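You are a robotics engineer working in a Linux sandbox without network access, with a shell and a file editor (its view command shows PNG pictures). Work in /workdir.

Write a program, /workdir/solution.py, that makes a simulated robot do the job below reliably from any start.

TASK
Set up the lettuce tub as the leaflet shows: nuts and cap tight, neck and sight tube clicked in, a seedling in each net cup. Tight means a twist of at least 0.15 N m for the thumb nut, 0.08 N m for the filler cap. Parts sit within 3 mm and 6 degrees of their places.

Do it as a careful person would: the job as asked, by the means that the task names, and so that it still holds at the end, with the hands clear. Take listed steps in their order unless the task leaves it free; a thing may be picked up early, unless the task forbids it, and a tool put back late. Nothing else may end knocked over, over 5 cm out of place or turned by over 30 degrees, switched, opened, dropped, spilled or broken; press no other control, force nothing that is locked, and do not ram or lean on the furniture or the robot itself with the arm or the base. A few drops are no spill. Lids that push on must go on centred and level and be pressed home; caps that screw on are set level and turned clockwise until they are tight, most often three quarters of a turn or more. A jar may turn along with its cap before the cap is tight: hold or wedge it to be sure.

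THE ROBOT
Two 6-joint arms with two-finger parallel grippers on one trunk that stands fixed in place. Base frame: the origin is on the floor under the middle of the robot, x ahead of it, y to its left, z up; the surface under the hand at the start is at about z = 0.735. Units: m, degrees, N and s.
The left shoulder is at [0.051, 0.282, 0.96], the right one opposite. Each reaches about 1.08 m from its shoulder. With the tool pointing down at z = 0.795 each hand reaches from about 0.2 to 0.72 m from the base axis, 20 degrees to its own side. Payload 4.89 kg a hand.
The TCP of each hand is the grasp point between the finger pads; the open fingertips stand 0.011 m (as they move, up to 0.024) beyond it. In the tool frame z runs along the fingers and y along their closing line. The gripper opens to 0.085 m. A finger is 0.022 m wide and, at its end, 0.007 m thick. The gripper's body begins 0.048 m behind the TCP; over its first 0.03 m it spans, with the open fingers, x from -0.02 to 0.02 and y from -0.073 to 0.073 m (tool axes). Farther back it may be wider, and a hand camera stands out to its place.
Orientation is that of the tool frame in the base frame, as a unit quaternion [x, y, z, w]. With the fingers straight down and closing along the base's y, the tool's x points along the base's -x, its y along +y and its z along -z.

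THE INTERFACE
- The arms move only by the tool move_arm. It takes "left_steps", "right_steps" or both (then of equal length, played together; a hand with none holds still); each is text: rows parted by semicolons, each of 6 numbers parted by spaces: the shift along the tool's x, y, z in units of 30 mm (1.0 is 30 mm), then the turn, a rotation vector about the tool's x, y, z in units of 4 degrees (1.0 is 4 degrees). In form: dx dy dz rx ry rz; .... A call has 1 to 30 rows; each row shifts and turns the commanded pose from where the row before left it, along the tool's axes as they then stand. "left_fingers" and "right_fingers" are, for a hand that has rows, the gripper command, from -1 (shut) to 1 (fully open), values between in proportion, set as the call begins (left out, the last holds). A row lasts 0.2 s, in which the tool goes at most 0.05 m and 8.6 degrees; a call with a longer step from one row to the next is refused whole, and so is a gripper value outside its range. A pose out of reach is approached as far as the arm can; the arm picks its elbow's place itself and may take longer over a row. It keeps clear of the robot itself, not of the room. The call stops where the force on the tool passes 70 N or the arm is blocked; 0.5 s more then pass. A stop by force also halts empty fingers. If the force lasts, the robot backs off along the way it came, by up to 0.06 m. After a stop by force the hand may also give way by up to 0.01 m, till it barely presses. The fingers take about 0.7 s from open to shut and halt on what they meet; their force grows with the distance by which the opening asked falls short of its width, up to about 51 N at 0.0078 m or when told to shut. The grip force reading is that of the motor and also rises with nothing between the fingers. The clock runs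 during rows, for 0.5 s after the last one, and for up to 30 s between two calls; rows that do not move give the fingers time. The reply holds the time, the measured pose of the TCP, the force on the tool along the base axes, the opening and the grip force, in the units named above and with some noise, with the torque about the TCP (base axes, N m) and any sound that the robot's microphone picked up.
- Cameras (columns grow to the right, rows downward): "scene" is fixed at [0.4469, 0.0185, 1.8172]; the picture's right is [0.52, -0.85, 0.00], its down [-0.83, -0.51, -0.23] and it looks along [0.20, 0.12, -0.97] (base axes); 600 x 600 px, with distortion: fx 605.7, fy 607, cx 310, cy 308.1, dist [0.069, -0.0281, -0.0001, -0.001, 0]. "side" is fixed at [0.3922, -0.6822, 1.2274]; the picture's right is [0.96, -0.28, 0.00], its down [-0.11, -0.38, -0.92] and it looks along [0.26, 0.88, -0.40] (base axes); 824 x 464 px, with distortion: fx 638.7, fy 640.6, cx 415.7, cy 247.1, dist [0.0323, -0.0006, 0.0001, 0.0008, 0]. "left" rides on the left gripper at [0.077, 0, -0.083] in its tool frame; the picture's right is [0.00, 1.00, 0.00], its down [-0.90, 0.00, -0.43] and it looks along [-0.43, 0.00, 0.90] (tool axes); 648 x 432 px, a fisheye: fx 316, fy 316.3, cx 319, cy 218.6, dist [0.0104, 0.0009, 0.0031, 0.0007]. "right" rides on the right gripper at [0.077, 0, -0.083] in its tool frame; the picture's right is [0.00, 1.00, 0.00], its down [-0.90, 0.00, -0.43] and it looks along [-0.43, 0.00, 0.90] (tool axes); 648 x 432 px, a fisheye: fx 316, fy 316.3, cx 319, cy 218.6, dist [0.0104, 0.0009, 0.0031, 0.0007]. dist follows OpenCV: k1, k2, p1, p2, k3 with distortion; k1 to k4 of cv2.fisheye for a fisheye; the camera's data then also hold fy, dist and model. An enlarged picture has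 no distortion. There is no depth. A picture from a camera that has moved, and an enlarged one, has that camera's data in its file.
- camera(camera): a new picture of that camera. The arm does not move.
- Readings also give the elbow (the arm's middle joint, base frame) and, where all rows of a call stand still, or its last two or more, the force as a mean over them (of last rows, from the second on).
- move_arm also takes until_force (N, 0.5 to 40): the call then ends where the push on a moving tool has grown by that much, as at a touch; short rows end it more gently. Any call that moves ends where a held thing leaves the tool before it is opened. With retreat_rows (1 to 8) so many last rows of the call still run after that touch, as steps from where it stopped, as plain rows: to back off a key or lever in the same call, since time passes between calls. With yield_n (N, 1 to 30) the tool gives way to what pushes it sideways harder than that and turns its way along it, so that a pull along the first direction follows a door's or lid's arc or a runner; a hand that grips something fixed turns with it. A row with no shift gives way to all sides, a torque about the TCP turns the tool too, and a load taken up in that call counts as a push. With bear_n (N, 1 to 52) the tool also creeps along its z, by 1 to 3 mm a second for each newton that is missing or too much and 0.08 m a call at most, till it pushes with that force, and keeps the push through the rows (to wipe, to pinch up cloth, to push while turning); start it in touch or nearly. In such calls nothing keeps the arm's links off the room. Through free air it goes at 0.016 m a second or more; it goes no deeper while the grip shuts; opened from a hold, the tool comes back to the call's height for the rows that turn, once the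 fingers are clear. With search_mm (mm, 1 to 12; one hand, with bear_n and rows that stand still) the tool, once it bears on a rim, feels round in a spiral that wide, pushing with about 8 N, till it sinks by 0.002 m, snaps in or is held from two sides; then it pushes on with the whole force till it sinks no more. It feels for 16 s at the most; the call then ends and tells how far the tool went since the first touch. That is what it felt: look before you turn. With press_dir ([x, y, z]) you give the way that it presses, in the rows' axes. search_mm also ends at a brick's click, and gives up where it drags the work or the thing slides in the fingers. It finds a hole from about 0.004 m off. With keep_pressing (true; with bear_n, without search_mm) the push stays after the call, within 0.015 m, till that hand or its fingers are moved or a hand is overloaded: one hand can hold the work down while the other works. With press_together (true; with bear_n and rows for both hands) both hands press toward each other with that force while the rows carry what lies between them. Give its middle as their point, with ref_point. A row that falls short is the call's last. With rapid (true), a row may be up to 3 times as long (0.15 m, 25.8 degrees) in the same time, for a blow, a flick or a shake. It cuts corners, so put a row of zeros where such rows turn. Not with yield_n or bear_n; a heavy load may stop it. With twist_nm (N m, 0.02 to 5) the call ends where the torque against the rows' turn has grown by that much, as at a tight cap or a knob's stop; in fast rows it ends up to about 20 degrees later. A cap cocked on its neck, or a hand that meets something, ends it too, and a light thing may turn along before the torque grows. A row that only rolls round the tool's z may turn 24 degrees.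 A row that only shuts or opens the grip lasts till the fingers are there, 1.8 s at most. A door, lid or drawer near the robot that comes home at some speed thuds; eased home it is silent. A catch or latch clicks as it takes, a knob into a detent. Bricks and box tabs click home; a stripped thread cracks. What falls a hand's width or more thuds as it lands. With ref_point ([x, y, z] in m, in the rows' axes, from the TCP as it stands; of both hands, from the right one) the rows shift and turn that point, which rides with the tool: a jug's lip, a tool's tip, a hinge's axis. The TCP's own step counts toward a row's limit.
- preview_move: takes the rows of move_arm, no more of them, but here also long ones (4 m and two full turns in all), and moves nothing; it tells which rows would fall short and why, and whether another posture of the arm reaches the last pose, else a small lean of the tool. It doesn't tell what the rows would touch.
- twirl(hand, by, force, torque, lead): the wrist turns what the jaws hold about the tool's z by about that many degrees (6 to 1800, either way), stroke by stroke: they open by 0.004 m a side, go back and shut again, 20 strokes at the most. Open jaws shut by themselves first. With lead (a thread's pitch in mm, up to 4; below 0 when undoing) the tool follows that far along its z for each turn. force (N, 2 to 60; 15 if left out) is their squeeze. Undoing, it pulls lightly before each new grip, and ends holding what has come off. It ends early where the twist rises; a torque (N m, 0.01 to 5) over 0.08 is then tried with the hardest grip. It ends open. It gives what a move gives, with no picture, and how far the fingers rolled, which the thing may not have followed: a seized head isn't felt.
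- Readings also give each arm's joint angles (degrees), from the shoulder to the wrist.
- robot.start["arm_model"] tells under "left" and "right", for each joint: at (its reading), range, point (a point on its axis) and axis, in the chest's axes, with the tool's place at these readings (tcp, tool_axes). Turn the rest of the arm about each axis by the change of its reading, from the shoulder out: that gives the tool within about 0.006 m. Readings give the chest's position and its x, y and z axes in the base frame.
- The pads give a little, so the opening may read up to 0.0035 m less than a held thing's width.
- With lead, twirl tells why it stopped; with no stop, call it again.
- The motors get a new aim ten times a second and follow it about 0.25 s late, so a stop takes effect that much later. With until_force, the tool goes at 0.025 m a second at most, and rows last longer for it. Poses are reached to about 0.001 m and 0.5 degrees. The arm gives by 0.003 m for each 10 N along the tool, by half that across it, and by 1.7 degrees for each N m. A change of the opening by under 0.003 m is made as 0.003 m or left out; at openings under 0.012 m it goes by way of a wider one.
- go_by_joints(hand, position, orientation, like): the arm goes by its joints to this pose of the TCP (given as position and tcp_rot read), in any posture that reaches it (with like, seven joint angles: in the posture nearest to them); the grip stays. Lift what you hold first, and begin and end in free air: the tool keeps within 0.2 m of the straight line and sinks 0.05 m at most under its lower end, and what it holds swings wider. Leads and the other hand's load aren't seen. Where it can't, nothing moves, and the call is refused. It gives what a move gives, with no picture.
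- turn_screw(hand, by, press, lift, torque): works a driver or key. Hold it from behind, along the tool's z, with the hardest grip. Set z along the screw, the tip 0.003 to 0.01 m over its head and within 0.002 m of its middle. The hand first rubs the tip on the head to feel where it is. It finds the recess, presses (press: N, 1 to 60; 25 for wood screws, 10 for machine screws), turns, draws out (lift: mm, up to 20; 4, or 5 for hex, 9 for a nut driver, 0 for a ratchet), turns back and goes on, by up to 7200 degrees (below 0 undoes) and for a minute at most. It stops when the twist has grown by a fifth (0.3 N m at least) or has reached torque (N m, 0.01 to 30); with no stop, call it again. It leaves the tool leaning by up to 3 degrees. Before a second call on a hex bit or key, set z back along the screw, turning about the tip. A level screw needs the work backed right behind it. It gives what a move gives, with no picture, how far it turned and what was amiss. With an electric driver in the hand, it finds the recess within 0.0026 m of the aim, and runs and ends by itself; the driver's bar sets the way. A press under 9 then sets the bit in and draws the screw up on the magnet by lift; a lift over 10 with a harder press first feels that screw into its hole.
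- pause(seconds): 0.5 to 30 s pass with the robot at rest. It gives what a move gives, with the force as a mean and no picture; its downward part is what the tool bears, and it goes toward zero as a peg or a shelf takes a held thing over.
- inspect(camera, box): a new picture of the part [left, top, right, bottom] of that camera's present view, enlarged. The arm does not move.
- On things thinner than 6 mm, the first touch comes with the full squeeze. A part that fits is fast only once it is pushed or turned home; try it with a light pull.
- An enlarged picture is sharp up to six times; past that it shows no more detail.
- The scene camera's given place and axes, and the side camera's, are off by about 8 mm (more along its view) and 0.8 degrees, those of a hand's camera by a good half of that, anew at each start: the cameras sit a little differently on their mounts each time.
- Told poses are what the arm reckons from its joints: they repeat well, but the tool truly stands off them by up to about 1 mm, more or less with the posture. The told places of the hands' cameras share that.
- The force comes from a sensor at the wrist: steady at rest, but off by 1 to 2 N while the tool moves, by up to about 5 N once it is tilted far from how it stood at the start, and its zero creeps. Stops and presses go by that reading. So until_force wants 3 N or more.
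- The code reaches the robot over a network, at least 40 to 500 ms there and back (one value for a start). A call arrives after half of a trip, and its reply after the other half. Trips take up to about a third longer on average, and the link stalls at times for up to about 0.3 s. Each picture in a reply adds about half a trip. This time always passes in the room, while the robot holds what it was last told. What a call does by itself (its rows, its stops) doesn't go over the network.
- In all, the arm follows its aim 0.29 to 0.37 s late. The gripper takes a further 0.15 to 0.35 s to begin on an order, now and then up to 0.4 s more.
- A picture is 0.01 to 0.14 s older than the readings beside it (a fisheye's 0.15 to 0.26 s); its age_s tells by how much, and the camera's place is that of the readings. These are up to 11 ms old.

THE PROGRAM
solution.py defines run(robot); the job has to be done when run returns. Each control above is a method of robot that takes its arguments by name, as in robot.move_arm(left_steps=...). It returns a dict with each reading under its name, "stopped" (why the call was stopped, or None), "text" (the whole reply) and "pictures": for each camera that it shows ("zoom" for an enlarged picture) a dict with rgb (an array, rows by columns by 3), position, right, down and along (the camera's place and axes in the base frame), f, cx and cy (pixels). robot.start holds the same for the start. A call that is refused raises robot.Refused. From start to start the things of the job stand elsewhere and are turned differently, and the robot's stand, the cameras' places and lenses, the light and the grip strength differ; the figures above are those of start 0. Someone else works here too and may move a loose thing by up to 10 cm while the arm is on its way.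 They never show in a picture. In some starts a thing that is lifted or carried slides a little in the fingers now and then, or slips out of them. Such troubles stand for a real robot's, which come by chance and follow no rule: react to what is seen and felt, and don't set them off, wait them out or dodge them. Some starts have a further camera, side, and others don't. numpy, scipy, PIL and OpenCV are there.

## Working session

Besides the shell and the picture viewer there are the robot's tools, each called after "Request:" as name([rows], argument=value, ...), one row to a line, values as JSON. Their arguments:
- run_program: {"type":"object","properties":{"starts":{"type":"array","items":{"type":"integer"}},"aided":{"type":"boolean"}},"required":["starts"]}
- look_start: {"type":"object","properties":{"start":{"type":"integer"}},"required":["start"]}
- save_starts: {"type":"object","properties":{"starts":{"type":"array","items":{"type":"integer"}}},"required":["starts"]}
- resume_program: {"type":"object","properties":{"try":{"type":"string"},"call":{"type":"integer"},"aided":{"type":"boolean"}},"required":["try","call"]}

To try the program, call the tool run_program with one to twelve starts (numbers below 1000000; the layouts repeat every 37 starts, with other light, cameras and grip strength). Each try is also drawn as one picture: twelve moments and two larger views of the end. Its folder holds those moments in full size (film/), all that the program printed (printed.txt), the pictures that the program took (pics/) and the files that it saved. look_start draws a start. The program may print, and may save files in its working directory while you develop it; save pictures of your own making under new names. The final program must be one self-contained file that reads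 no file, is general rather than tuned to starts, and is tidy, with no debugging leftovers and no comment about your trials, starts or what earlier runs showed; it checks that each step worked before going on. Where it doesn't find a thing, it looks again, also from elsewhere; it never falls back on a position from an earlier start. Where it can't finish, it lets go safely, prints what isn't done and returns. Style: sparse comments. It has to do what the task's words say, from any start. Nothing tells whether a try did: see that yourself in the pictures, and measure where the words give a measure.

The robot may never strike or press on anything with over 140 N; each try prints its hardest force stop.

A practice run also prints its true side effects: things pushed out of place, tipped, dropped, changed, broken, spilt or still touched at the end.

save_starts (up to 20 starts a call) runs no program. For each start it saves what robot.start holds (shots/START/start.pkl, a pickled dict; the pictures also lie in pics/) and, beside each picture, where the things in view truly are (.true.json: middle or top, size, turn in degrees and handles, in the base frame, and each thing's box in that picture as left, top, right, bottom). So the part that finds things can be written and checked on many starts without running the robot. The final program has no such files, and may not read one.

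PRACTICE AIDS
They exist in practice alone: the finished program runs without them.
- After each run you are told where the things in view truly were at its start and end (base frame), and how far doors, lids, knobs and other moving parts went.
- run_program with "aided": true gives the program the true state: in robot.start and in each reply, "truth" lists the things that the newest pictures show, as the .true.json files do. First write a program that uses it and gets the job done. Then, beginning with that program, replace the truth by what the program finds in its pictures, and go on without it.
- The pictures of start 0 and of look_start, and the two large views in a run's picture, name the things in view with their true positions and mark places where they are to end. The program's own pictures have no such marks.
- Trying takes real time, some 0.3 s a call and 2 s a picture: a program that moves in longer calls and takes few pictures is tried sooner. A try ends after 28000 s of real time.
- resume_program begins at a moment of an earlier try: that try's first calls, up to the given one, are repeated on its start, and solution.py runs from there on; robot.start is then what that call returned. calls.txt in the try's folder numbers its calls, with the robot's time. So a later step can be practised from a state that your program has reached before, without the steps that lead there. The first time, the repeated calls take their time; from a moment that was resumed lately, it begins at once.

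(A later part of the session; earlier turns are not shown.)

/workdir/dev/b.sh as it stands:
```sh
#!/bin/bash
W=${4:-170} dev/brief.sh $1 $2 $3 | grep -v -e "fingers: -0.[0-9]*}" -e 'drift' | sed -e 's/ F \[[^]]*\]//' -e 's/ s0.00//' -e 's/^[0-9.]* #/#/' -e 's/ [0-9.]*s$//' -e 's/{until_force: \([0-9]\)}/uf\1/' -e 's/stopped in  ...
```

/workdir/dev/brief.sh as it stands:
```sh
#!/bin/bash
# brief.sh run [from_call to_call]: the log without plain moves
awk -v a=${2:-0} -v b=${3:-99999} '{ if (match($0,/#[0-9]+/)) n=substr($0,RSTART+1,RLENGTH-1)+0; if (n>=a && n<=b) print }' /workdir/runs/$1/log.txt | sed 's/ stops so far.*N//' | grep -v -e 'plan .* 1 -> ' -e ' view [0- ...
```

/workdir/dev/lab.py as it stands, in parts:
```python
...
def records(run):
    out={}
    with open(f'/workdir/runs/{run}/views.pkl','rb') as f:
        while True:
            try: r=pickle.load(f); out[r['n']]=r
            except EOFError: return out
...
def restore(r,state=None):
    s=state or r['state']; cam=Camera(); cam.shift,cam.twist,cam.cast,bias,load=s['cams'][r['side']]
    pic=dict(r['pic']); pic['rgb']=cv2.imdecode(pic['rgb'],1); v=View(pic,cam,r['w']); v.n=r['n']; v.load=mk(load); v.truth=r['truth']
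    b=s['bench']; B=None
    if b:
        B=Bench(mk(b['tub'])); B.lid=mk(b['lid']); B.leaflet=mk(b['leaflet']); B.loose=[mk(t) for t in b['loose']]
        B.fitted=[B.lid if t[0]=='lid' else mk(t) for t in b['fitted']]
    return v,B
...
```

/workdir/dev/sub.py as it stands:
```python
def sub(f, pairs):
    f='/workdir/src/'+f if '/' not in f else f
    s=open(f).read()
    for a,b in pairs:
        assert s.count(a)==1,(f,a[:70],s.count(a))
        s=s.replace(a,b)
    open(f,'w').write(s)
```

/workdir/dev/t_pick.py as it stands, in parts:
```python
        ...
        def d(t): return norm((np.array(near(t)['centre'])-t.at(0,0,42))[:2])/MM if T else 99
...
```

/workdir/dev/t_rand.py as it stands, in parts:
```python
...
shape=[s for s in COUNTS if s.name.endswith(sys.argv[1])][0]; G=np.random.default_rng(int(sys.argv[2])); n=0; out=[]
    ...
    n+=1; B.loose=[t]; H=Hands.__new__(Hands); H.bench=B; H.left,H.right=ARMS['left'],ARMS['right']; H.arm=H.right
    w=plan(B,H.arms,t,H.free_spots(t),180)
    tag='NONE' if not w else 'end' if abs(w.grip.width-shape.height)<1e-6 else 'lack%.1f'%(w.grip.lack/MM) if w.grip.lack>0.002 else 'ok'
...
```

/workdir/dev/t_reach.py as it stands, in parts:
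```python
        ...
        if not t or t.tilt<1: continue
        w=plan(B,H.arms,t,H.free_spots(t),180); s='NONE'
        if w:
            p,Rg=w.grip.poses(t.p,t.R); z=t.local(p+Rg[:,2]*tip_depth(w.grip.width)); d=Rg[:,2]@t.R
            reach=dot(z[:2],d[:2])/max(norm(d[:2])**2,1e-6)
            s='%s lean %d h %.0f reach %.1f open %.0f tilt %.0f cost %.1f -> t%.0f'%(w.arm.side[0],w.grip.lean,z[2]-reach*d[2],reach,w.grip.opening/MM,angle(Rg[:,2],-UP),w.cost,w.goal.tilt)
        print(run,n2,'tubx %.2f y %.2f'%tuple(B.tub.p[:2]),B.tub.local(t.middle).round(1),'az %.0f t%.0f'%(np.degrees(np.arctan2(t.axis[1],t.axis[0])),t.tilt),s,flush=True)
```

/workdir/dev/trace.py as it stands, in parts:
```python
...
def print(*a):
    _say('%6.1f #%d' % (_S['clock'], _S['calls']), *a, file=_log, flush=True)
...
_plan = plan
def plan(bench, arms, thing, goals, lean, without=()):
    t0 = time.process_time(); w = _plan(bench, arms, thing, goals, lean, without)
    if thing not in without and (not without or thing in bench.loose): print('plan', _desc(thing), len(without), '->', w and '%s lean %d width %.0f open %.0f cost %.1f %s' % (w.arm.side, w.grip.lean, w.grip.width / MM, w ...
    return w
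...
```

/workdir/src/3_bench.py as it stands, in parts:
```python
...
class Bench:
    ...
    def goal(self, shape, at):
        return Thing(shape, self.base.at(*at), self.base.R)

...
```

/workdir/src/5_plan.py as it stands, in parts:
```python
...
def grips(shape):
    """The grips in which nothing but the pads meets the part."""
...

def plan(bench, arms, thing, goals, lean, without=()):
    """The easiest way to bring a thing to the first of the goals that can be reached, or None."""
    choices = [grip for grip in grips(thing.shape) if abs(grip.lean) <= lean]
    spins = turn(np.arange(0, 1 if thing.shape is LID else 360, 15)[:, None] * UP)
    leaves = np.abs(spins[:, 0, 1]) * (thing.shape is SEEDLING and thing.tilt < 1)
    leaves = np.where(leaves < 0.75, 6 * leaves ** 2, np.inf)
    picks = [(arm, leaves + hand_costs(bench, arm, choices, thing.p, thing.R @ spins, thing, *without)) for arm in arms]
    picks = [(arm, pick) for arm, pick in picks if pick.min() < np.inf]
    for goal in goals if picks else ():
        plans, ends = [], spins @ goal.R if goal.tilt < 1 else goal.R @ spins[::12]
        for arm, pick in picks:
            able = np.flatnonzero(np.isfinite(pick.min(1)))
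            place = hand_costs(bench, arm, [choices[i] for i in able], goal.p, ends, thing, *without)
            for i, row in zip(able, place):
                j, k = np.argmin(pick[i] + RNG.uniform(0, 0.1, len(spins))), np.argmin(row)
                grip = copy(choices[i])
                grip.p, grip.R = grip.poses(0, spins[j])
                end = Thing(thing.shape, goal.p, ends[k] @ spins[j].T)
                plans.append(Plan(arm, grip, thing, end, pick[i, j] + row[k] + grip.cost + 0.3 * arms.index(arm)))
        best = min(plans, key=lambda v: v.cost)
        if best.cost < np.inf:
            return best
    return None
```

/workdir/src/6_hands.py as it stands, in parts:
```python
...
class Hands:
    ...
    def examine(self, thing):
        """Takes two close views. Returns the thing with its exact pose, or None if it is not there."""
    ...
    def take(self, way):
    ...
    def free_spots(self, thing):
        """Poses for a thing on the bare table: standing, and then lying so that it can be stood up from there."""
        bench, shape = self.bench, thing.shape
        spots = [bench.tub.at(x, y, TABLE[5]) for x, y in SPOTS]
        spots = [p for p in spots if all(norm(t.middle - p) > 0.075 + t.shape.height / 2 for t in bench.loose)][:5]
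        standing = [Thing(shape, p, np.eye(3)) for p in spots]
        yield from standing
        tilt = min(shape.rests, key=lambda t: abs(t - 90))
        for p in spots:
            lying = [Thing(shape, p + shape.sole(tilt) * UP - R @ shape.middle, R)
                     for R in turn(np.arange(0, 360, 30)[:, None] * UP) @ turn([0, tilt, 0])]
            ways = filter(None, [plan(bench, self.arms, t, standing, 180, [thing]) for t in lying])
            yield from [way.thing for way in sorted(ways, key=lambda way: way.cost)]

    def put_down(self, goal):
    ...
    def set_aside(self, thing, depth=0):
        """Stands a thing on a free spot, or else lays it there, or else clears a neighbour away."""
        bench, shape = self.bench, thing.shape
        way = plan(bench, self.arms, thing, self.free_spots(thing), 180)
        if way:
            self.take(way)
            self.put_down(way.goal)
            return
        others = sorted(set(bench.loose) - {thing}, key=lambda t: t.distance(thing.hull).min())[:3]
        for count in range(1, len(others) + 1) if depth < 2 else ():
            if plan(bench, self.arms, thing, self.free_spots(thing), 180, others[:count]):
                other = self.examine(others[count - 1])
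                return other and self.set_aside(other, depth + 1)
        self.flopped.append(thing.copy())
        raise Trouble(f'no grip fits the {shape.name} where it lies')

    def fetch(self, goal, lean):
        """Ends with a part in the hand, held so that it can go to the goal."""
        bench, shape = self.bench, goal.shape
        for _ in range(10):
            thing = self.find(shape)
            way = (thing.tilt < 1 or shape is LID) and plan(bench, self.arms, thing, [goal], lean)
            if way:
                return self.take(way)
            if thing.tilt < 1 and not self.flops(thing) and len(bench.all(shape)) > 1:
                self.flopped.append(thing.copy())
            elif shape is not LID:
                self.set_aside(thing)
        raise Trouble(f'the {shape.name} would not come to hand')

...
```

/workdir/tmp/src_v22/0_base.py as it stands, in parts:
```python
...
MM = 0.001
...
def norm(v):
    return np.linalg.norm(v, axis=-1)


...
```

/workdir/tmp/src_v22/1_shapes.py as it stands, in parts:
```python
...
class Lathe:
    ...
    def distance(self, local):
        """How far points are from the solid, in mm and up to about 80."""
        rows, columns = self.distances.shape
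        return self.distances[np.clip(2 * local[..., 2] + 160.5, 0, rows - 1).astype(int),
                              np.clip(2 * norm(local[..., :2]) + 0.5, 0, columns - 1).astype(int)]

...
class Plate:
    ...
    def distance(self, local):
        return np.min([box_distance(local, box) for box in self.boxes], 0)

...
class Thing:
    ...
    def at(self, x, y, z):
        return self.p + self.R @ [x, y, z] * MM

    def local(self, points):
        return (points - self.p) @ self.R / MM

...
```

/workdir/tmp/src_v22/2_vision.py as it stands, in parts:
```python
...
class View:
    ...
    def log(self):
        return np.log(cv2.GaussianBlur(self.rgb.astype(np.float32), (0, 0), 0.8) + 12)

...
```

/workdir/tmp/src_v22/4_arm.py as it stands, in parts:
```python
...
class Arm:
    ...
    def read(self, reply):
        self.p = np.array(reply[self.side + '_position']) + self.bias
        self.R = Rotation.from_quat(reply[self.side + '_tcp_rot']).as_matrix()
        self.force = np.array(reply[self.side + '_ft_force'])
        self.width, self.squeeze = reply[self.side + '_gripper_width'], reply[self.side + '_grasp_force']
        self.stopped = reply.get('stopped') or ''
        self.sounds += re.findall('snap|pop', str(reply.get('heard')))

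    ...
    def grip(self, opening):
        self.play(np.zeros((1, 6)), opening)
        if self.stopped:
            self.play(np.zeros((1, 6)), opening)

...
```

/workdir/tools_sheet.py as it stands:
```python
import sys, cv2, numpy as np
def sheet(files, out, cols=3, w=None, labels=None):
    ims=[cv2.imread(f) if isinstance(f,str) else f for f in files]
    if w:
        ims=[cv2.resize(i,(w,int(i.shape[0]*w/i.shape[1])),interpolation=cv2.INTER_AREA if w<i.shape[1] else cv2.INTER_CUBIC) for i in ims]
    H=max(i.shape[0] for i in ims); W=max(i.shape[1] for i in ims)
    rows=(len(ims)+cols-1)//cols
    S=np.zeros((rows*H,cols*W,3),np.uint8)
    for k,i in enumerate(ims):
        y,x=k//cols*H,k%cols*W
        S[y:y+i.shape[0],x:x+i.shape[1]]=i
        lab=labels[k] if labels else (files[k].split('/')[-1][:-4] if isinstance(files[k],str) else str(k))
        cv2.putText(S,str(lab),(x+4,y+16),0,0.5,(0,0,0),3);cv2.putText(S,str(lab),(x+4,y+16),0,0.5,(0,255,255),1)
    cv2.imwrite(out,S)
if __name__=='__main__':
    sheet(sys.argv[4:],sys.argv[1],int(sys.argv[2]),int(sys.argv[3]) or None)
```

View /workdir/tmp/s.png

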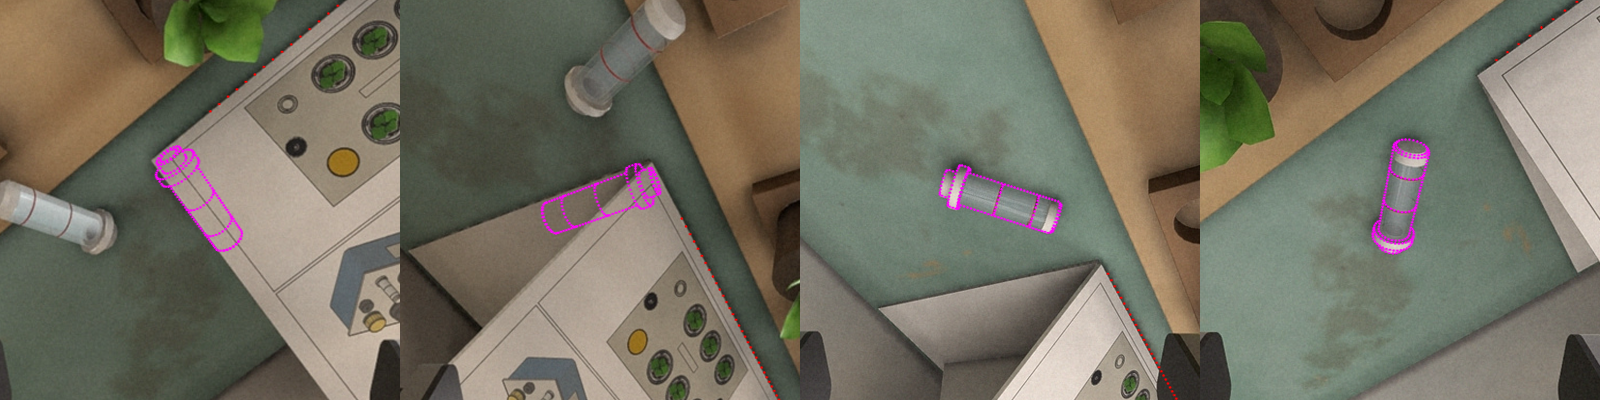

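```bash
cd /workdir && cat > /tmp/e4.py <<'E'
exec(open('dev/sub.py').read())
sub('5_plan.py',[
('''def plan(bench, arms, thing, goals, lean, without=()):
    """The easiest way to bring a thing to the first of the goals that can be reached, or None."""
    choices = [grip for grip in grips(thing.shape) if abs(grip.lean) <= lean]
''','''def plan(bench, arms, thing, goals, without=(), lean=180, lack=1.5 * MM):
    """The easiest way to bring a thing to the first of the goals that can be reached, or None."""
    choices = [grip for grip in grips(thing.shape) if abs(grip.lean) <= lean and grip.lack <= lack]
'''),
])
sub('6_hands.py',[
("plan(bench, self.arms, t, standing, 180, [thing])","plan(bench, self.arms, t, standing, [thing])"),
('''        way = plan(bench, self.arms, thing, self.free_spots(thing), 180)
        if way:
            self.take(way)
            self.put_down(way.goal)
            return
        others = sorted(set(bench.loose) - {thing}, key=lambda t: t.distance(thing.hull).min())[:3]
        for count in range(1, len(others) + 1) if depth < 2 else ():
            if plan(bench, self.arms, thing, self.free_spots(thing), 180, others[:count]):
                other = self.examine(others[count - 1])
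                return other and self.set_aside(other, depth + 1)
''','''        others = sorted(set(bench.loose) - {thing}, key=lambda t: t.distance(thing.hull).min())[:3 * (depth < 2)]
        for lack, count in product((1.5 * MM, 6 * MM), range(len(others) + 1)):
            way = plan(bench, self.arms, thing, self.free_spots(thing), others[:count], lack=lack)
            if way and count:
                other = self.examine(others[count - 1])
                return other and self.set_aside(other, depth + 1)
            if way:
                self.take(way)
                return self.put_down(way.goal)
'''),
("plan(bench, self.arms, thing, [goal], lean)","plan(bench, self.arms, thing, [goal], lean=lean)"),
])
sub('dev/trace.py',[
("def plan(bench, arms, thing, goals, lean, without=()):","def plan(bench, arms, thing, goals, without=(), **k):"),
("_plan(bench, arms, thing, goals, lean, without)","_plan(bench, arms, thing, goals, without, **k)"),
("'%s lean %d width %.0f open %.0f cost %.1f %s' % (w.arm.side, w.grip.lean, w.grip.width / MM, w.grip.opening / MM,","'%s lean %d width %.0f open %.0f lack %.1f cost %.1f %s' % (w.arm.side, w.grip.lean, w.grip.width / MM, w.grip.opening / MM, w.grip.lack / MM,"),
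("if thing not in without and (not without or thing in bench.loose): print","if thing in bench.loose or thing is bench.lid: print"),
])
sub('dev/t_reach.py',[("w=plan(B,H.arms,t,H.free_spots(t),180); s='NONE'\n","""s='NONE'; others=sorted(set(B.loose)-{t},key=lambda x:x.distance(t.hull).min())[:3]
        for lack,count in product((1.5*MM,6*MM),range(len(others)+1)):
            w=plan(B,H.arms,t,H.free_spots(t),others[:count],lack=lack)
            if w: break
"""),("w.cost,w.goal.tilt)","w.cost,w.goal.tilt)+' lack %.1f clear %s'%(w.grip.lack/MM,[o.shape.name for o in others[:count]])")])
sub('dev/t_rand.py',[("w=plan(B,H.arms,t,H.free_spots(t),180)","w=plan(B,H.arms,t,H.free_spots(t)) or plan(B,H.arms,t,H.free_spots(t),lack=6*MM)")])
E
python3 /tmp/e4.py; sed -i "s/-e 'plan .\* 1 -> ' //" dev/brief.sh; ALL="019_start0 019_start7 019_start11 020_start1 020_start2 020_start3 020_start5 020_start8 020_start9 020_start10 $(echo 022_start{12..19})"; (python3 dev/t_reach.py tube $ALL > tmp/a.txt 2>&1 & (for s in neck cap nut cup float; do python3 dev/t_reach.py $s $ALL | sed "s/^/$s /"; done) > tmp/b.txt 2>&1; wait); cat tmp/a.txt tmp/b.txt | sed -e 's/_start/\//' -e 's/  */ /g' | cut -c1-150
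```

```text
019/0 67 tubx 0.66 y 0.23 [ 121.3 -294.2 -58.6] az 82 t90 r lean 90 h 32 reach 4.0 open 75 tilt 15 cost 7.4 -> t93 lack 0.0 clear []
019/0 77 tubx 0.66 y 0.23 [-209. -223.2 -68.5] az 30 t92 r lean -45 h 22 reach 1.0 open 31 tilt 47 cost 7.0 -> t0 lack 0.0 clear []
019/7 52 tubx 0.71 y 0.28 [ 177.5 -477.9 -68.7] az 5 t93 r lean -90 h 32 reach 5.0 open 31 tilt 3 cost 5.4 -> t93 lack 0.0 clear []
019/11 41 tubx 0.71 y 0.13 [ 162.7 -232.9 -59.7] az 165 t93 r lean 90 h 44 reach 4.0 open 24 tilt 15 cost 7.0 -> t93 lack 0.0 clear []
019/11 45 tubx 0.71 y 0.13 [ 164.3 -228.6 -59.5] az 166 t92 r lean 90 h 32 reach 0.0 open 75 tilt 30 cost 7.8 -> t93 lack 0.0 clear []
020/1 58 tubx 0.76 y 0.13 [ 197.4 -496.9 -68.6] az 16 t92 r lean 110 h 32 reach 5.0 open 31 tilt 18 cost 6.5 -> t93 lack 0.0 clear []
020/2 39 tubx 0.66 y 0.13 [ 243.5 -393.5 -68. ] az -130 t94 r lean -45 h 22 reach 1.0 open 31 tilt 49 cost 7.4 -> t0 lack 0.0 clear []
020/3 39 tubx 0.61 y 0.23 [ 196.3 -243.4 -58.5] az 72 t90 l lean 90 h 32 reach 5.0 open 31 tilt 0 cost 4.7 -> t93 lack 0.0 clear []
020/5 43 tubx 0.76 y 0.08 [ 115.9 -289. -58.9] az 81 t94 r lean 63 h 22 reach 1.0 open 31 tilt 31 cost 8.7 -> t0 lack 0.4 clear ['net cup']
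020/8 42 tubx 0.66 y 0.18 [ 243.3 -319.3 -68.2] az -91 t94 r lean 63 h 32 reach 5.0 open 31 tilt 31 cost 6.6 -> t0 lack 0.0 clear []
020/9 39 tubx 0.76 y 0.23 [ 162.3 -248.9 -59.5] az -19 t93 r lean 90 h 32 reach 4.0 open 75 tilt 30 cost 7.8 -> t93 lack 0.0 clear []
020/10 42 tubx 0.71 y 0.23 [ 221.6 -404. -63. ] az 156 t79 r lean 55 h 32 reach 5.0 open 31 tilt 28 cost 5.3 -> t0 lack 0.0 clear []
022/12 39 tubx 0.76 y 0.18 [ 242.8 -236. -68. ] az 131 t91 r lean -90 h 38 reach -1.5 open 31 tilt 30 cost 11.8 -> t93 lack 5.5 clear []
022/12 43 tubx 0.76 y 0.18 [ 267.1 -213.4 -68.4] az 137 t92 r lean 90 h 32 reach -0.0 open 75 tilt 45 cost 8.1 -> t93 lack 0.0 clear ['seedling']
022/13 39 tubx 0.76 y 0.18 [ 198.7 -434. -64.2] az -125 t101 r lean -63 h 32 reach 2.5 open 24 tilt 41 cost 9.1 -> t0 lack 0.0 clear []
022/14 39 tubx 0.76 y 0.08 [ 209.4 -222.7 -58.1] az 143 t89 r lean 90 h 32 reach 5.0 open 31 tilt 15 cost 5.4 -> t93 lack 0.0 clear []
022/14 43 tubx 0.76 y 0.08 [ 208.7 -227.8 -57.7] az 150 t88 r lean 63 h 22 reach 1.0 open 31 tilt 29 cost 10.5 -> t0 lack 0.4 clear []
022/14 47 tubx 0.76 y 0.08 [ 217.8 -216.1 -62.5] az 158 t78 r lean 72 h 44 reach 1.0 open 31 tilt 16 cost 7.3 -> t93 lack 1.2 clear []
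022/15 55 tubx 0.61 y 0.23 [ 236. -425.1 -68.5] az 56 t93 r lean 90 h 44 reach 4.0 open 31 tilt 3 cost 5.2 -> t93 lack 0.0 clear []
022/15 59 tubx 0.61 y 0.23 [ 238.9 -403.3 -68.3] az 48 t94 r lean 90 h 44 reach 4.0 open 31 tilt 4 cost 5.2 -> t93 lack 0.0 clear []
022/16 39 tubx 0.66 y 0.13 [ 191.6 -331.5 -59.3] az -7 t93 r lean 90 h 32 reach 4.0 open 75 tilt 3 cost 5.5 -> t93 lack 0.0 clear []
022/18 49 tubx 0.71 y 0.18 [ 187.7 -233.3 -59. ] az -166 t94 r lean 63 h 44 reach 4.0 open 24 tilt 31 cost 7.2 -> t0 lack 0.0 clear []
022/19 39 tubx 0.66 y 0.23 [ 150.8 -251.2 -59. ] az 29 t91 l lean 90 h 44 reach 4.0 open 31 tilt 1 cost 6.0 -> t93 lack 0.0 clear []
neck 020/3 49 tubx 0.61 y 0.23 [ 247. -381.1 -62.5] az -4 t105 r lean 110 h 9 reach 5.0 open 49 tilt 5 cost 5.8 -> t110 lack 0.0 clear []
neck 020/9 49 tubx 0.76 y 0.23 [ 222.5 -365.3 -62.4] az -0 t29 r lean -45 h 23 reach 3.0 open 39 tilt 18 cost 4.5 -> t0 lack 0.0 clear []
neck 022/15 69 tubx 0.61 y 0.23 [ 231.7 -250.4 -61.5] az 9 t55 r lean 55 h 23 reach 3.0 open 39 tilt 37 cost 6.8 -> t0 lack 0.0 clear []
cap 019/0 95 tubx 0.66 y 0.23 [-212.2 -229. -61.9] az -137 t90 r lean 45 h 8 reach -2.0 open 48 tilt 45 cost 6.4 -> t0 lack 1.2 clear []
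cap 020/5 69 tubx 0.76 y 0.08 [-131.1 -216.1 -63.8] az 142 t21 r lean 0 h 7 reach -0.0 open 48 tilt 21 cost 2.2 -> t0 lack 0.0 clear []
cap 020/9 56 tubx 0.76 y 0.23 [ -57.7 -394.3 -57.2] az -153 t19 l lean 0 h 7 reach -0.0 open 48 tilt 19 cost 2.3 -> t0 lack 0.0 clear []
cap 022/15 76 tubx 0.61 y 0.23 [ -44.2 -382.8 -57.5] az -94 t18 r lean 0 h 3 reach -0.0 open 48 tilt 18 cost 2.0 -> t0 lack 0.0 clear []
cap 022/16 57 tubx 0.66 y 0.13 [-130.3 -358. -63.5] az -4 t25 r lean -10 h 8 reach -2.0 open 48 tilt 16 cost 2.7 -> t0 lack 0.0 clear []
cap 022/18 60 tubx 0.71 y 0.18 [ -63. -263. -58.7] az -107 t13 r lean 0 h 7 reach -0.0 open 48 tilt 13 cost 1.9 -> t0 lack 0.0 clear []
nut 019/0 36 tubx 0.66 y 0.23 [-128.2 -238.4 -69.8] az 174 t14 l lean 0 h 7 reach -0.0 open 39 tilt 14 cost 2.1 -> t0 lack 0.0 clear []
nut 020/10 35 tubx 0.71 y 0.23 [-131.7 -257.7 -66.9] az -175 t48 l lean 10 h 9 reach 2.0 open 39 tilt 38 cost 2.9 -> t0 lack 0.0 clear []
cup 020/1 120 tubx 0.76 y 0.13 [ 86.1 -302.1 -44.2] az 35 t13 r lean -10 h 43 reach 4.5 open 62 tilt 4 cost 1.9 -> t0 lack 0.0 clear []
cup 020/2 79 tubx 0.66 y 0.13 [ 254.9 -277.9 -58.1] az -2 t72 r lean -72 h 36 reach 7.0 open 65 tilt 14 cost 4.5 -> t72 lack 0.0 clear []
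cup 020/5 111 tubx 0.76 y 0.08 [-205.2 -241.3 -53.9] az 119 t8 r lean 0 h 39 reach 0.0 open 62 tilt 8 cost 1.4 -> t0 lack 0.0 clear []
cup 022/18 89 tubx 0.71 y 0.18 [ 89.5 -381.1 -44.8] az -108 t9 r lean 0 h 38 reach -0.0 open 62 tilt 9 cost 1.5 -> t0 lack 0.0 clear []
float 022/15 30 tubx 0.61 y 0.23 [-348.8 -228.5 -64.1] az 149 t90 r lean 90 h 48 reach 6.0 open 18 tilt 0 cost 4.5 -> t95 lack 0.0 clear []
```

```bash
cd /workdir && for x in "15 44 62" "15 203 222" "17 122 140" "18 44 84" "16 333 349" "18 366 381"; do set -- $x; echo "== $1"; dev/b.sh 022_start$1 $2 $3 150 | grep -v -e ' plan .* 1 -> ' -e ' track' | cut -c1-150; done
```

```text
== 15
#44 confirm float@[-278.4 -274. -79. ] t0 s0.84 [-0.18 -0.4 -0. ] shows 1.00
#49 move r 1 {fingers: -1.0} [-277.9 -273.7 7.1] w4.8 g37.3 
#51 move r 21 [-278.3 -273.7 111.9] w0.0 g33.0 the held thing left the tool; the commanded 
#51 Trying again: the hand did not arrive (the held thing left the tool; the commanded pose is now the measured on
#57 inplace float@[ -51.9 -100. -66.5] t0 [ 0.1 0.04 -0. ] False view 23
#59 inplace float@[ -52. -100.1 -66.5] t0 [ 0.04 -0.1 0. ] False view 24
#61 inplace float@[ -51.9 -100.1 -66.5] t0 [ 0.09 -0.13 0. ] False view 25
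== 15
#203 confirm tube@[ 217.9 -451.4 -67.3] t91 s0.93 [-0.72 0.53 0.45] shows 1.00
#208 move r 1 {fingers: -1.0} [ 240.5 -406. -44.6] w16.0 g40.9 
#210 move r 29 [ 241.3 -406.2 57.7] w0.0 g33.1 the held thing left the tool; the commanded 
#210 Trying again: the hand did not arrive (the held thing left the tool; the commanded pose is now the measured 
#213 move r 4 [ 239.1 -407.6 159.4] w24.0 g0.1 right hand out of reach, approached as far as the arm can: row 4 (row 4: joint 3 at its en
#219 examine tube@[ 216.5 -426.5 -65.6] t94 s0.91 -> tube@[ 217.4 -426.9 -66.3] t94 s0.86 [58, 59]
#219 plan tube@[ 217.4 -426.9 -66.3] t94 s0.86 0 -> right lean -90 width 18 open 31 cost 5.0 tube@[-221.1 -32.4 -66.7] t93
#221 confirm tube@[ 217.5 -427.1 -66.4] t93 s0.84 [ 0.1 -0.08 -0.06] shows 1.00
== 17
#122 examine nut@[-134. -231.6 -79. ] t0 s0.92 -> nut@[-134. -231.6 -79. ] t0 s0.92 [34, 35]
#122 plan nut@[-134. -231.6 -79. ] t0 s0.92 0 -> left lean 0 width 26 open 39 cost 2.1 nut@[ 4. -126.9 5.8] t0
#124 confirm nut@[-133.8 -231.9 -79. ] t0 s0.95 [ 0.19 -0.35 0. ] shows 1.00
#126 move l 1 {fingers: -1.0} [-133.5 -232.2 -44.6] w24.1 g45.7 
#128 move l 17 [ 4.8 -126.6 79.6] w0.0 g32.5 the held thing left the tool; the commanded HEARD thud
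#128 Trying again: the hand did not arrive (the held thing left the tool; the commanded pose is now the measured 
#137 examine nut@[ -78. -191.1 -70. ] t0 s0.91 -> nut@[ -77.9 -191.4 -70. ] t0 s0.90 [38, 39]
#137 plan nut@[ -77.9 -191.4 -70. ] t0 s0.90 0 -> left lean 0 width 26 open 39 cost 1.6 nut@[ 4. -126.9 5.8] t0
#139 confirm nut@[ -77.7 -190.5 -70. ] t0 s0.86 [0.2 0.8 0. ] shows 1.00
== 18
#44 confirm float@[ -78.5 -210.8 -70. ] t0 s0.99 [-0.32 -0.45 -0. ] shows 1.00
#46 move r 1 {fingers: -1.0} [ -78.7 -210.8 16.5] w4.8 g39.7 
#53 move r 6 uf4 [ -57. -100.4 44.9] w4.8 g40.1 TOUCH r2
#54 move r 8 {bear_n: 8, search_mm: 4} [ -58.1 -101.2 44.2] w4.8 g39.5 the right tool went since the first touch: [-0.0006, -0.0002, -
#55 move r 8 {bear_n: 8, search_mm: 4} [ -57.6 -101.4 43.3] w4.8 g39.7 the right tool went since the first touch: [0.0004, -0.0002, -0.0
#62 move r 5 uf4 [ -57.5 -101.4 42.5] w4.8 g40.0 TOUCH r2
#63 move r 8 {bear_n: 8, search_mm: 4} [ -58. -101.1 42. ] w4.8 g39.5 the right tool went since the first touch: [-0.0004, 0.0002, -0.0
#64 move r 8 {bear_n: 8, search_mm: 4} [ -58.1 -101.4 41. ] w4.8 g39.4 the right tool went since the first touch: [-0.0002, 0.0, -0.00
#69 move r 5 uf4 [ -56.2 -100.5 40.7] w4.8 g39.7 TOUCH r3
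#70 move r 8 {bear_n: 8, search_mm: 4} [ -55.8 -100.3 39.6] w4.8 g39.8 the right tool went since the first touch: [0.0001, 0.0003, -0.0
#71 move r 8 {bear_n: 8, search_mm: 4} [ -56. -100.7 38.9] w4.8 g39.5 the right tool went since the first touch: [-0.0001, -0.0006, -0.00
#72 Trying again: the float did not go in.
#75 move r 14 uf3 [ -78.1 -210.5 35.9] w4.8 g39.0 TOUCH r4
#80 inplace float@[ -52.1 -100.1 -66.5] t0 [-0.12 -0.11 0. ] False view 26
#82 inplace float@[ -52. -100. -66.5] t0 [-0.05 -0.02 0. ] False view 27
#84 inplace float@[ -52. -100.1 -66.5] t0 [ 0. -0.08 0. ] False view 28
== 16
#333 examine cup@[ 0.9 -300.7 -69.9] t0 s0.89 -> cup@[ 0.9 -300.7 -69.9] t0 s0.89 [83, 84]
#333 plan cup@[ 0.9 -300.7 -69.9] t0 s0.89 0 -> right lean 0 width 49 open 62 cost 1.7 cup@[-47.2 24.8 -28.4] t0
#334 move r 6 {fingers: 0.46} [ 1.2 -301.5 45.2] w62.4 g0.0 
#335 confirm cup@[ 1. -300.5 -69.9] t0 s0.90 [ 0.11 0.14 -0. ] shows 1.00
#340 move r 1 {fingers: 0.06} [ 1. -300. -10.] w45.1 g0.1 
#340 Trying again: the grip missed the net cup.
#341 move r 1 {fingers: 0.46} [ 1. -300. -10.] w62.4 g0.0 
#345 inplace cup@[-46. 27.3 -28.4] t0 s0.37 [1.27 2.47 0. ] False view 87
#347 inplace cup@[-43.6 25.4 -28.4] t0 s0.27 [3.6 0.57 0. ] False view 88
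#349 inplace cup@[-47.6 29.4 -28.4] t0 s0.35 [-0.31 4.56 -0. ] False view 89
== 18
#366 move r 5 {fingers: 0.46} [ 88.6 -383.6 45.2] w61.9 g0.1 
#367 confirm cup@[ 87.8 -383.7 -69.9] t0 s0.79 [-0.54 -0.34 -0. ] shows 1.00
#372 move r 1 {fingers: 0.06} [ 88.1 -383.6 -10. ] w45.2 g0.0 
#372 Trying again: the grip missed the net cup.
#373 move r 1 {fingers: 0.46} [ 88.1 -383.6 -10. ] w61.9 g0.1 
#377 inplace cup@[-47.7 -36.9 -28.4] t0 s0.20 [-2.17 1.34 -0. ] False view 92
#379 inplace cup@[-42.4 -41. -28.4] t0 s0.37 [ 3.02 -2.88 0. ] False view 93
#381 inplace cup@[-45.2 -33.6 -28.4] t0 s0.30 [0.32 4.58 0. ] False view 94
```

```bash
cd /workdir && cat > /tmp/c.py <<'E'
exec(open('dev/lab.py').read())
for run,call in (('022_start16',335),('022_start18',367),('022_start15',365),('022_start19',343)):
    R=records(run); ns=[n for n in R if R[n]['call']<=call][-1]; B=restore(R[ns])[1]; c=R[ns]['centre']
    for n in (ns-1,ns,ns+1):
        print(run,n,R[n]['call'],[(B.tub.local(np.array(t['centre'])).round().tolist(),t['tilt']) for t in R[n]['truth'] if 'cup' in t['name'] and norm(np.array(t['centre'])-c)<0.11 and t['centre'][2]<0.8])
E
python3 /tmp/c.py; for s in 12 13 14 15 16 17 18 19; do echo -n "$s: "; grep -E ' track ' runs/022_start$s/log.txt | head -9 | sed -E 's/.*track \[ *([-0-9.]+) +([-0-9.]+).*yaw ([-0-9.]+).*/(\1 \2 y\3)/' | tr '\n' ' '; echo; done
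```

```text
022_start16 84 333 [([1.0, -301.0, -48.0], 0)]
022_start16 85 335 [([1.0, -301.0, -48.0], 0)]
022_start16 86 344 [([31.0, -237.0, -48.0], 0)]
022_start18 89 365 [([89.0, -382.0, -49.0], 0)]
022_start18 90 367 [([89.0, -382.0, -49.0], 0)]
022_start18 91 376 [([85.0, -287.0, -49.0], 0)]
022_start15 88 363 [([98.0, -213.0, -49.0], 0), ([85.0, -300.0, -49.0], 0)]
022_start15 89 365 [([98.0, -213.0, -49.0], 0), ([85.0, -300.0, -49.0], 0)]
022_start15 90 374 [([145.0, -256.0, -49.0], 0), ([85.0, -300.0, -49.0], 0)]
022_start19 82 341 [([-252.0, -262.0, -57.0], 0)]
022_start19 83 343 [([-303.0, -339.0, -57.0], 0)]
022_start19 84 347 [([-303.0, -339.0, -57.0], 0)]
12: (0. 0. y0.00) (-0.82 0.14 y-0.26) (1.92 -1.65 y0.14) 
13: (1.69 -0.61 y0.00) (-2.37 -0.13 y-0.11) (4.15 0.04 y0.66) (1.28 -0.19 y0.88) (0.41 -0.35 y0.57) (0.13 -0.08 y0.61) (-2.22 -0.75 y0.11) (1.23 0.2 y0.14) (1.39 0.77 y1.27) 
14: (-3.14 -0.96 y0.00) (-1.13 0.37 y-0.84) (2.6 0.51 y-0.44) (-0.89 -0.56 y-0.04) (0.99 0.15 y0.09) (-0.03 -0.18 y0.10) (0.12 0.48 y0.05) (-0.06 -0.04 y-0.04) (-1.08 -0.69 y-0.15) 
15: (0. 0. y0.00) (-0.65 0.46 y-0.44) (0.25 -0.32 y-0.64) (-0.43 -1.43 y-0.39) (1.62 -1.07 y-0.01) (1.08 0.41 y0.20) (-0.19 1.53 y-0.24) (0.12 0.32 y-0.11) (0.27 -1. y-0.26) 
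16: (0. 0. y0.00) (-1.46 0.07 y-0.55) (3.25 -0.8 y-0.20) (-1.63 -2.25 y0.69) (-0.46 1.02 y0.70) (0.41 -0.08 y0.76) (2.29 0.76 y-0.01) (-0.83 -0.54 y0.82) (0.2 -0.55 y0.85) 
17: (-4.16 2.04 y0.00) (-0.03 0.05 y1.31) (-2.71 0.51 y0.55) (-0.97 2.86 y0.49) (0.04 0.03 y0.41) (0.89 0.19 y0.53) (0.81 -2.62 y0.66) (-0.19 0.24 y0.69) (-0.15 -0.65 y0.66) 
18: (-4.98 -0.43 y0.00) (0.33 -0.14 y0.00) (0.3 -0.09 y0.00) (0.71 -1.05 y0.00) (-1.43 0.31 y-1.24) (5.64 -0.61 y-0.44) (-2.39 -0.84 y0.20) (1.53 1.35 y0.30) (0.54 -0.01 y0.36) 
19: (-3.97 -2.65 y0.00) (-1.54 -0.18 y-0.83) (3.79 -0.13 y-0.53) (-1.22 -0.5 y-0.27) (1.62 0.61 y0.20) (0.59 -0.16 y0.19) (-1.88 0.88 y-0.30) (0.83 0.15 y-0.35) (0.24 -0.02 y-0.24) 
```

```bash
cd /workdir && cat > dev/t_ins2.py <<'E'
# per insertion: track shift, and xy where the hand aimed and where it ended after searching/pressing
import re,sys,glob,numpy as np
np.set_printoptions(precision=1,suppress=True)
V=lambda s:np.array(s.split(),float)
for f in sorted(sum([glob.glob(f'runs/{p}*/log.txt') for p in sys.argv[2:]],[])):
    L=open(f).read().split('\n'); name=''; out=[]
    for i,l in enumerate(L):
        m=re.search(r' confirm (\w+)@',l)
        if m: name=m[1]
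        m=re.search(r' (track|drift) \[(.*?)\]',l)
        if m and name in sys.argv[1].split(','):
            aim=None; s=0; end=None
            for k in L[i+1:i+22]:
                if re.search(r' (track|drift|confirm|Trying)',k): break
                q=re.search(r'(move|twir) ([lr]) \d+ (\{.*\})? *\[(.*?)\] F',k)
                if not q: continue
                o=q[3] or ''
                if 'until' in o: aim=V(q[4]); end=aim
                elif 'bear' in o: s+='search' in o; end=V(q[4])
                elif 'fingers' in o or q[1]=='twir': break
            if aim is not None: out.append('%s%s %s%s'%(name[:2],q[2],str(V(m[2])[:2]).replace('  ',' '),' S%d%s'%(s,str((end-aim)[:2]).replace('  ',' ')) if s else ''))
    print(f[5:-8].replace('_start','/'),' | '.join(out))
E
python3 dev/t_ins2.py float,nut,tube,neck,cap 020 022
```

```text
020/1 flr [-2. -1.8] | nul [-1.2 -0.2] S1[-0.2 -0.4] | nur [ 0.2 -2. ] | tul [-0.3 -1.4] | ner [-0.9 -0.7] S1[8.8 5.4] | ner [0.6 0.4] S1[ 2.4 -0.3] | car [-0.5 -0.7] S1[ 2.3 -0.6]
020/10 flr [-4.2 -0.9] S1[4.4 1.6] | nul [ 0. -0.1] S1[-0.4 0.3] | nul [0. 1.1] | tur [ 0.6 -0.1] S1[2.1 0.7] | nel [1.6 1.5] | cal [1.6 0.7]
020/2 flr [0. 0.8] | nul [-0.4 0.2] S1[-0.2 -0.1] | nul [0.5 0.3] | tur [0.8 1.7] S1[ 2. -0.5] | ner [2.3 2.3] | car [2.3 1.1] S1[-0.4 -0.2]
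020/3 flr [-2.6 -0.3] | nul [-0.4 0.3] S1[-1.  0.5] | nul [-0.7 0.2] | tul [-1.  0.7] | nel [-0.7 1.9] | cal [-0.1 2. ]
020/5 flr [-0. -0.1] | nul [-1.3 0.2] S1[-1.7 -1.5] | nur [-0.6 -2.7] S1[2.2 1. ] | tur [-1.3 -3.1] S1[ 1.5 -2.4] | ner [-2. -3.3] S1[7.3 2.6] | ner [-0.4 -3.3] S1[6.6 0.8] | ner [-0.3 -3.5] S1[2.1 0.2] | car [-1.8 -3.8] S1[0.5 2. ]
020/8 flr [-0. -0.1] | nul [-0.1 0.6] S1[-0.4 0. ] | nul [0.7 0.1] | tur [ 0.7 -0.6] S1[ 0.7 -1.5] | ner [ 2. -1.] | car [ 2.2 -1. ]
020/9 flr [-4.2 -1.7] S1[3.9 0.1] | nul [0.3 0.3] S1[-1.7 1.1] | nul [0.3 0.3] S1[0.8 1. ] | tul [-0.4 -0.3] S1[1.9 1.2] | nel [0.8 1.9] | cal [ 0.6 -0. ] S1[-2. 1.]
022/12 flr [0. 0.] | nul [-0.8 0.1] S1[-0.5 0.3] | nul [ 1.9 -1.6] S1[0.7 1.1]
022/13 flr [ 1.7 -0.6] | nul [-2.4 -0.1] | nur [4.2 0. ] S1[2. 0.1] | tur [ 1.3 -0.2] S1[ 0.5 -0.9] | nel [ 0.4 -0.3] | cal [ 0.1 -0.1]
022/14 flr [-3.1 -1. ] | nul [-1.1 0.4] S1[-0.8 -0.3] | nur [2.6 0.5] | tur [-0.9 -0.6] | ner [1. 0.1] | car [-0. -0.2]
022/15 fll [0. 0.] | nul [-0.7 0.5] S1[0. 0.1] | nul [ 0.2 -0.3] | tul [-0.4 -1.4] | ner [ 1.6 -1.1] | car [1.1 0.4]
022/16 flr [0. 0.] | nul [-1.5 0.1] S1[-1.1 -0.3] | nul [ 3.2 -0.8] | tur [-1.6 -2.2] S1[-1.5 0.9] | ner [-0.5 1. ] | car [ 0.4 -0.1]
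022/17 flr [-4.2 2. ] | nul [-0.  0.1] | nul [-2.7 0.5] S1[-0.6 0.2] | tur [-1.  2.9] | ner [0. 0.] | car [0.9 0.2]Traceback (most recent call last):
  File "/workdir/dev/t_ins2.py", line 21, in <module>
    if aim is not None: out.append('%s%s %s%s'%(name[:2],q[2],str(V(m[2])[:2]).replace('  ',' '),' S%d%s'%(s,str((end-aim)[:2]).replace('  ',' ')) if s else ''))
                                                         ~^^^
TypeError: 'NoneType' object is not subscriptable
```

```bash
cd /workdir && cat > dev/t_slips.py <<'E'
import re,sys,glob
for f in sorted(sum([glob.glob(f'runs/{p}*/log.txt') for p in sys.argv[1:]],[])):
    name='';k=0;t0=0;out=[]
    for l in open(f):
        m=re.search(r'^ *([\d.]+) #\d+ confirm (\w+)@\[(.*?)\]',l)
        if m: name=m[2];k+=1;at=m[3]
        m=re.search(r'#(\d+) move ([lr]) (\d+) (\{.*?\})? *\[(.*?)\] F.* w([\d.]+) .*stopped in row (\d+).*left the tool(.*)',l)
        if m and 'fingers' not in (m[4] or ''): out.append('#%s grip%d %s row %s/%s from(%s) at(%s) w%s%s%s'%(m[1],k,name,m[7],m[3],','.join('%.0f'%float(x) for x in at.split()[:2]),','.join('%.0f'%float(x) for x in m[5].split()),m[6],' thud'*('thud' in m[8]),' '+m[4] if m[4] else ''))
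    if out: print(f[5:-8].replace('_start','/'),' | '.join(out[:5]))
E
python3 dev/t_slips.py 014 015 016 017 018 019 020 021 022 | cut -c1-420
```

```text
014/1 #479 grip20 seedling row 4/4 from(168,106) at(168,107,17) w30.0
015/2 #146 grip3 seedling row 2/3 from(169,37) at(168,38,-8) w27.9 | #268 grip5 seedling row 2/3 from(172,-102) at(172,-102,-7) w29.6
019/11 #142 grip5 tube row 3/4 from(194,-241) at(160,-239,-23) w0.0
019/5 #557 grip27 cap row 4/4 from(-195,124) at(-221,120,-20) w25.5 | #721 grip36 cap row 9/24 from(-202,131) at(-273,33,16) w25.8
019/6 #494 grip24 seedling row 4/4 from(171,-174) at(168,-168,21) w32.8 | #515 grip25 seedling row 4/4 from(169,-174) at(164,-175,19) w31.6
020/9 #363 grip16 cup row 7/27 from(84,-385) at(79,-380,117) w45.2
022/15 #51 grip1 float row 5/21 from(-278,-274) at(-278,-274,112) w0.0 | #210 grip8 tube row 5/29 from(218,-451) at(241,-406,58) w0.0
022/17 #128 grip4 nut row 15/17 from(-134,-232) at(5,-127,80) w0.0 thud
```

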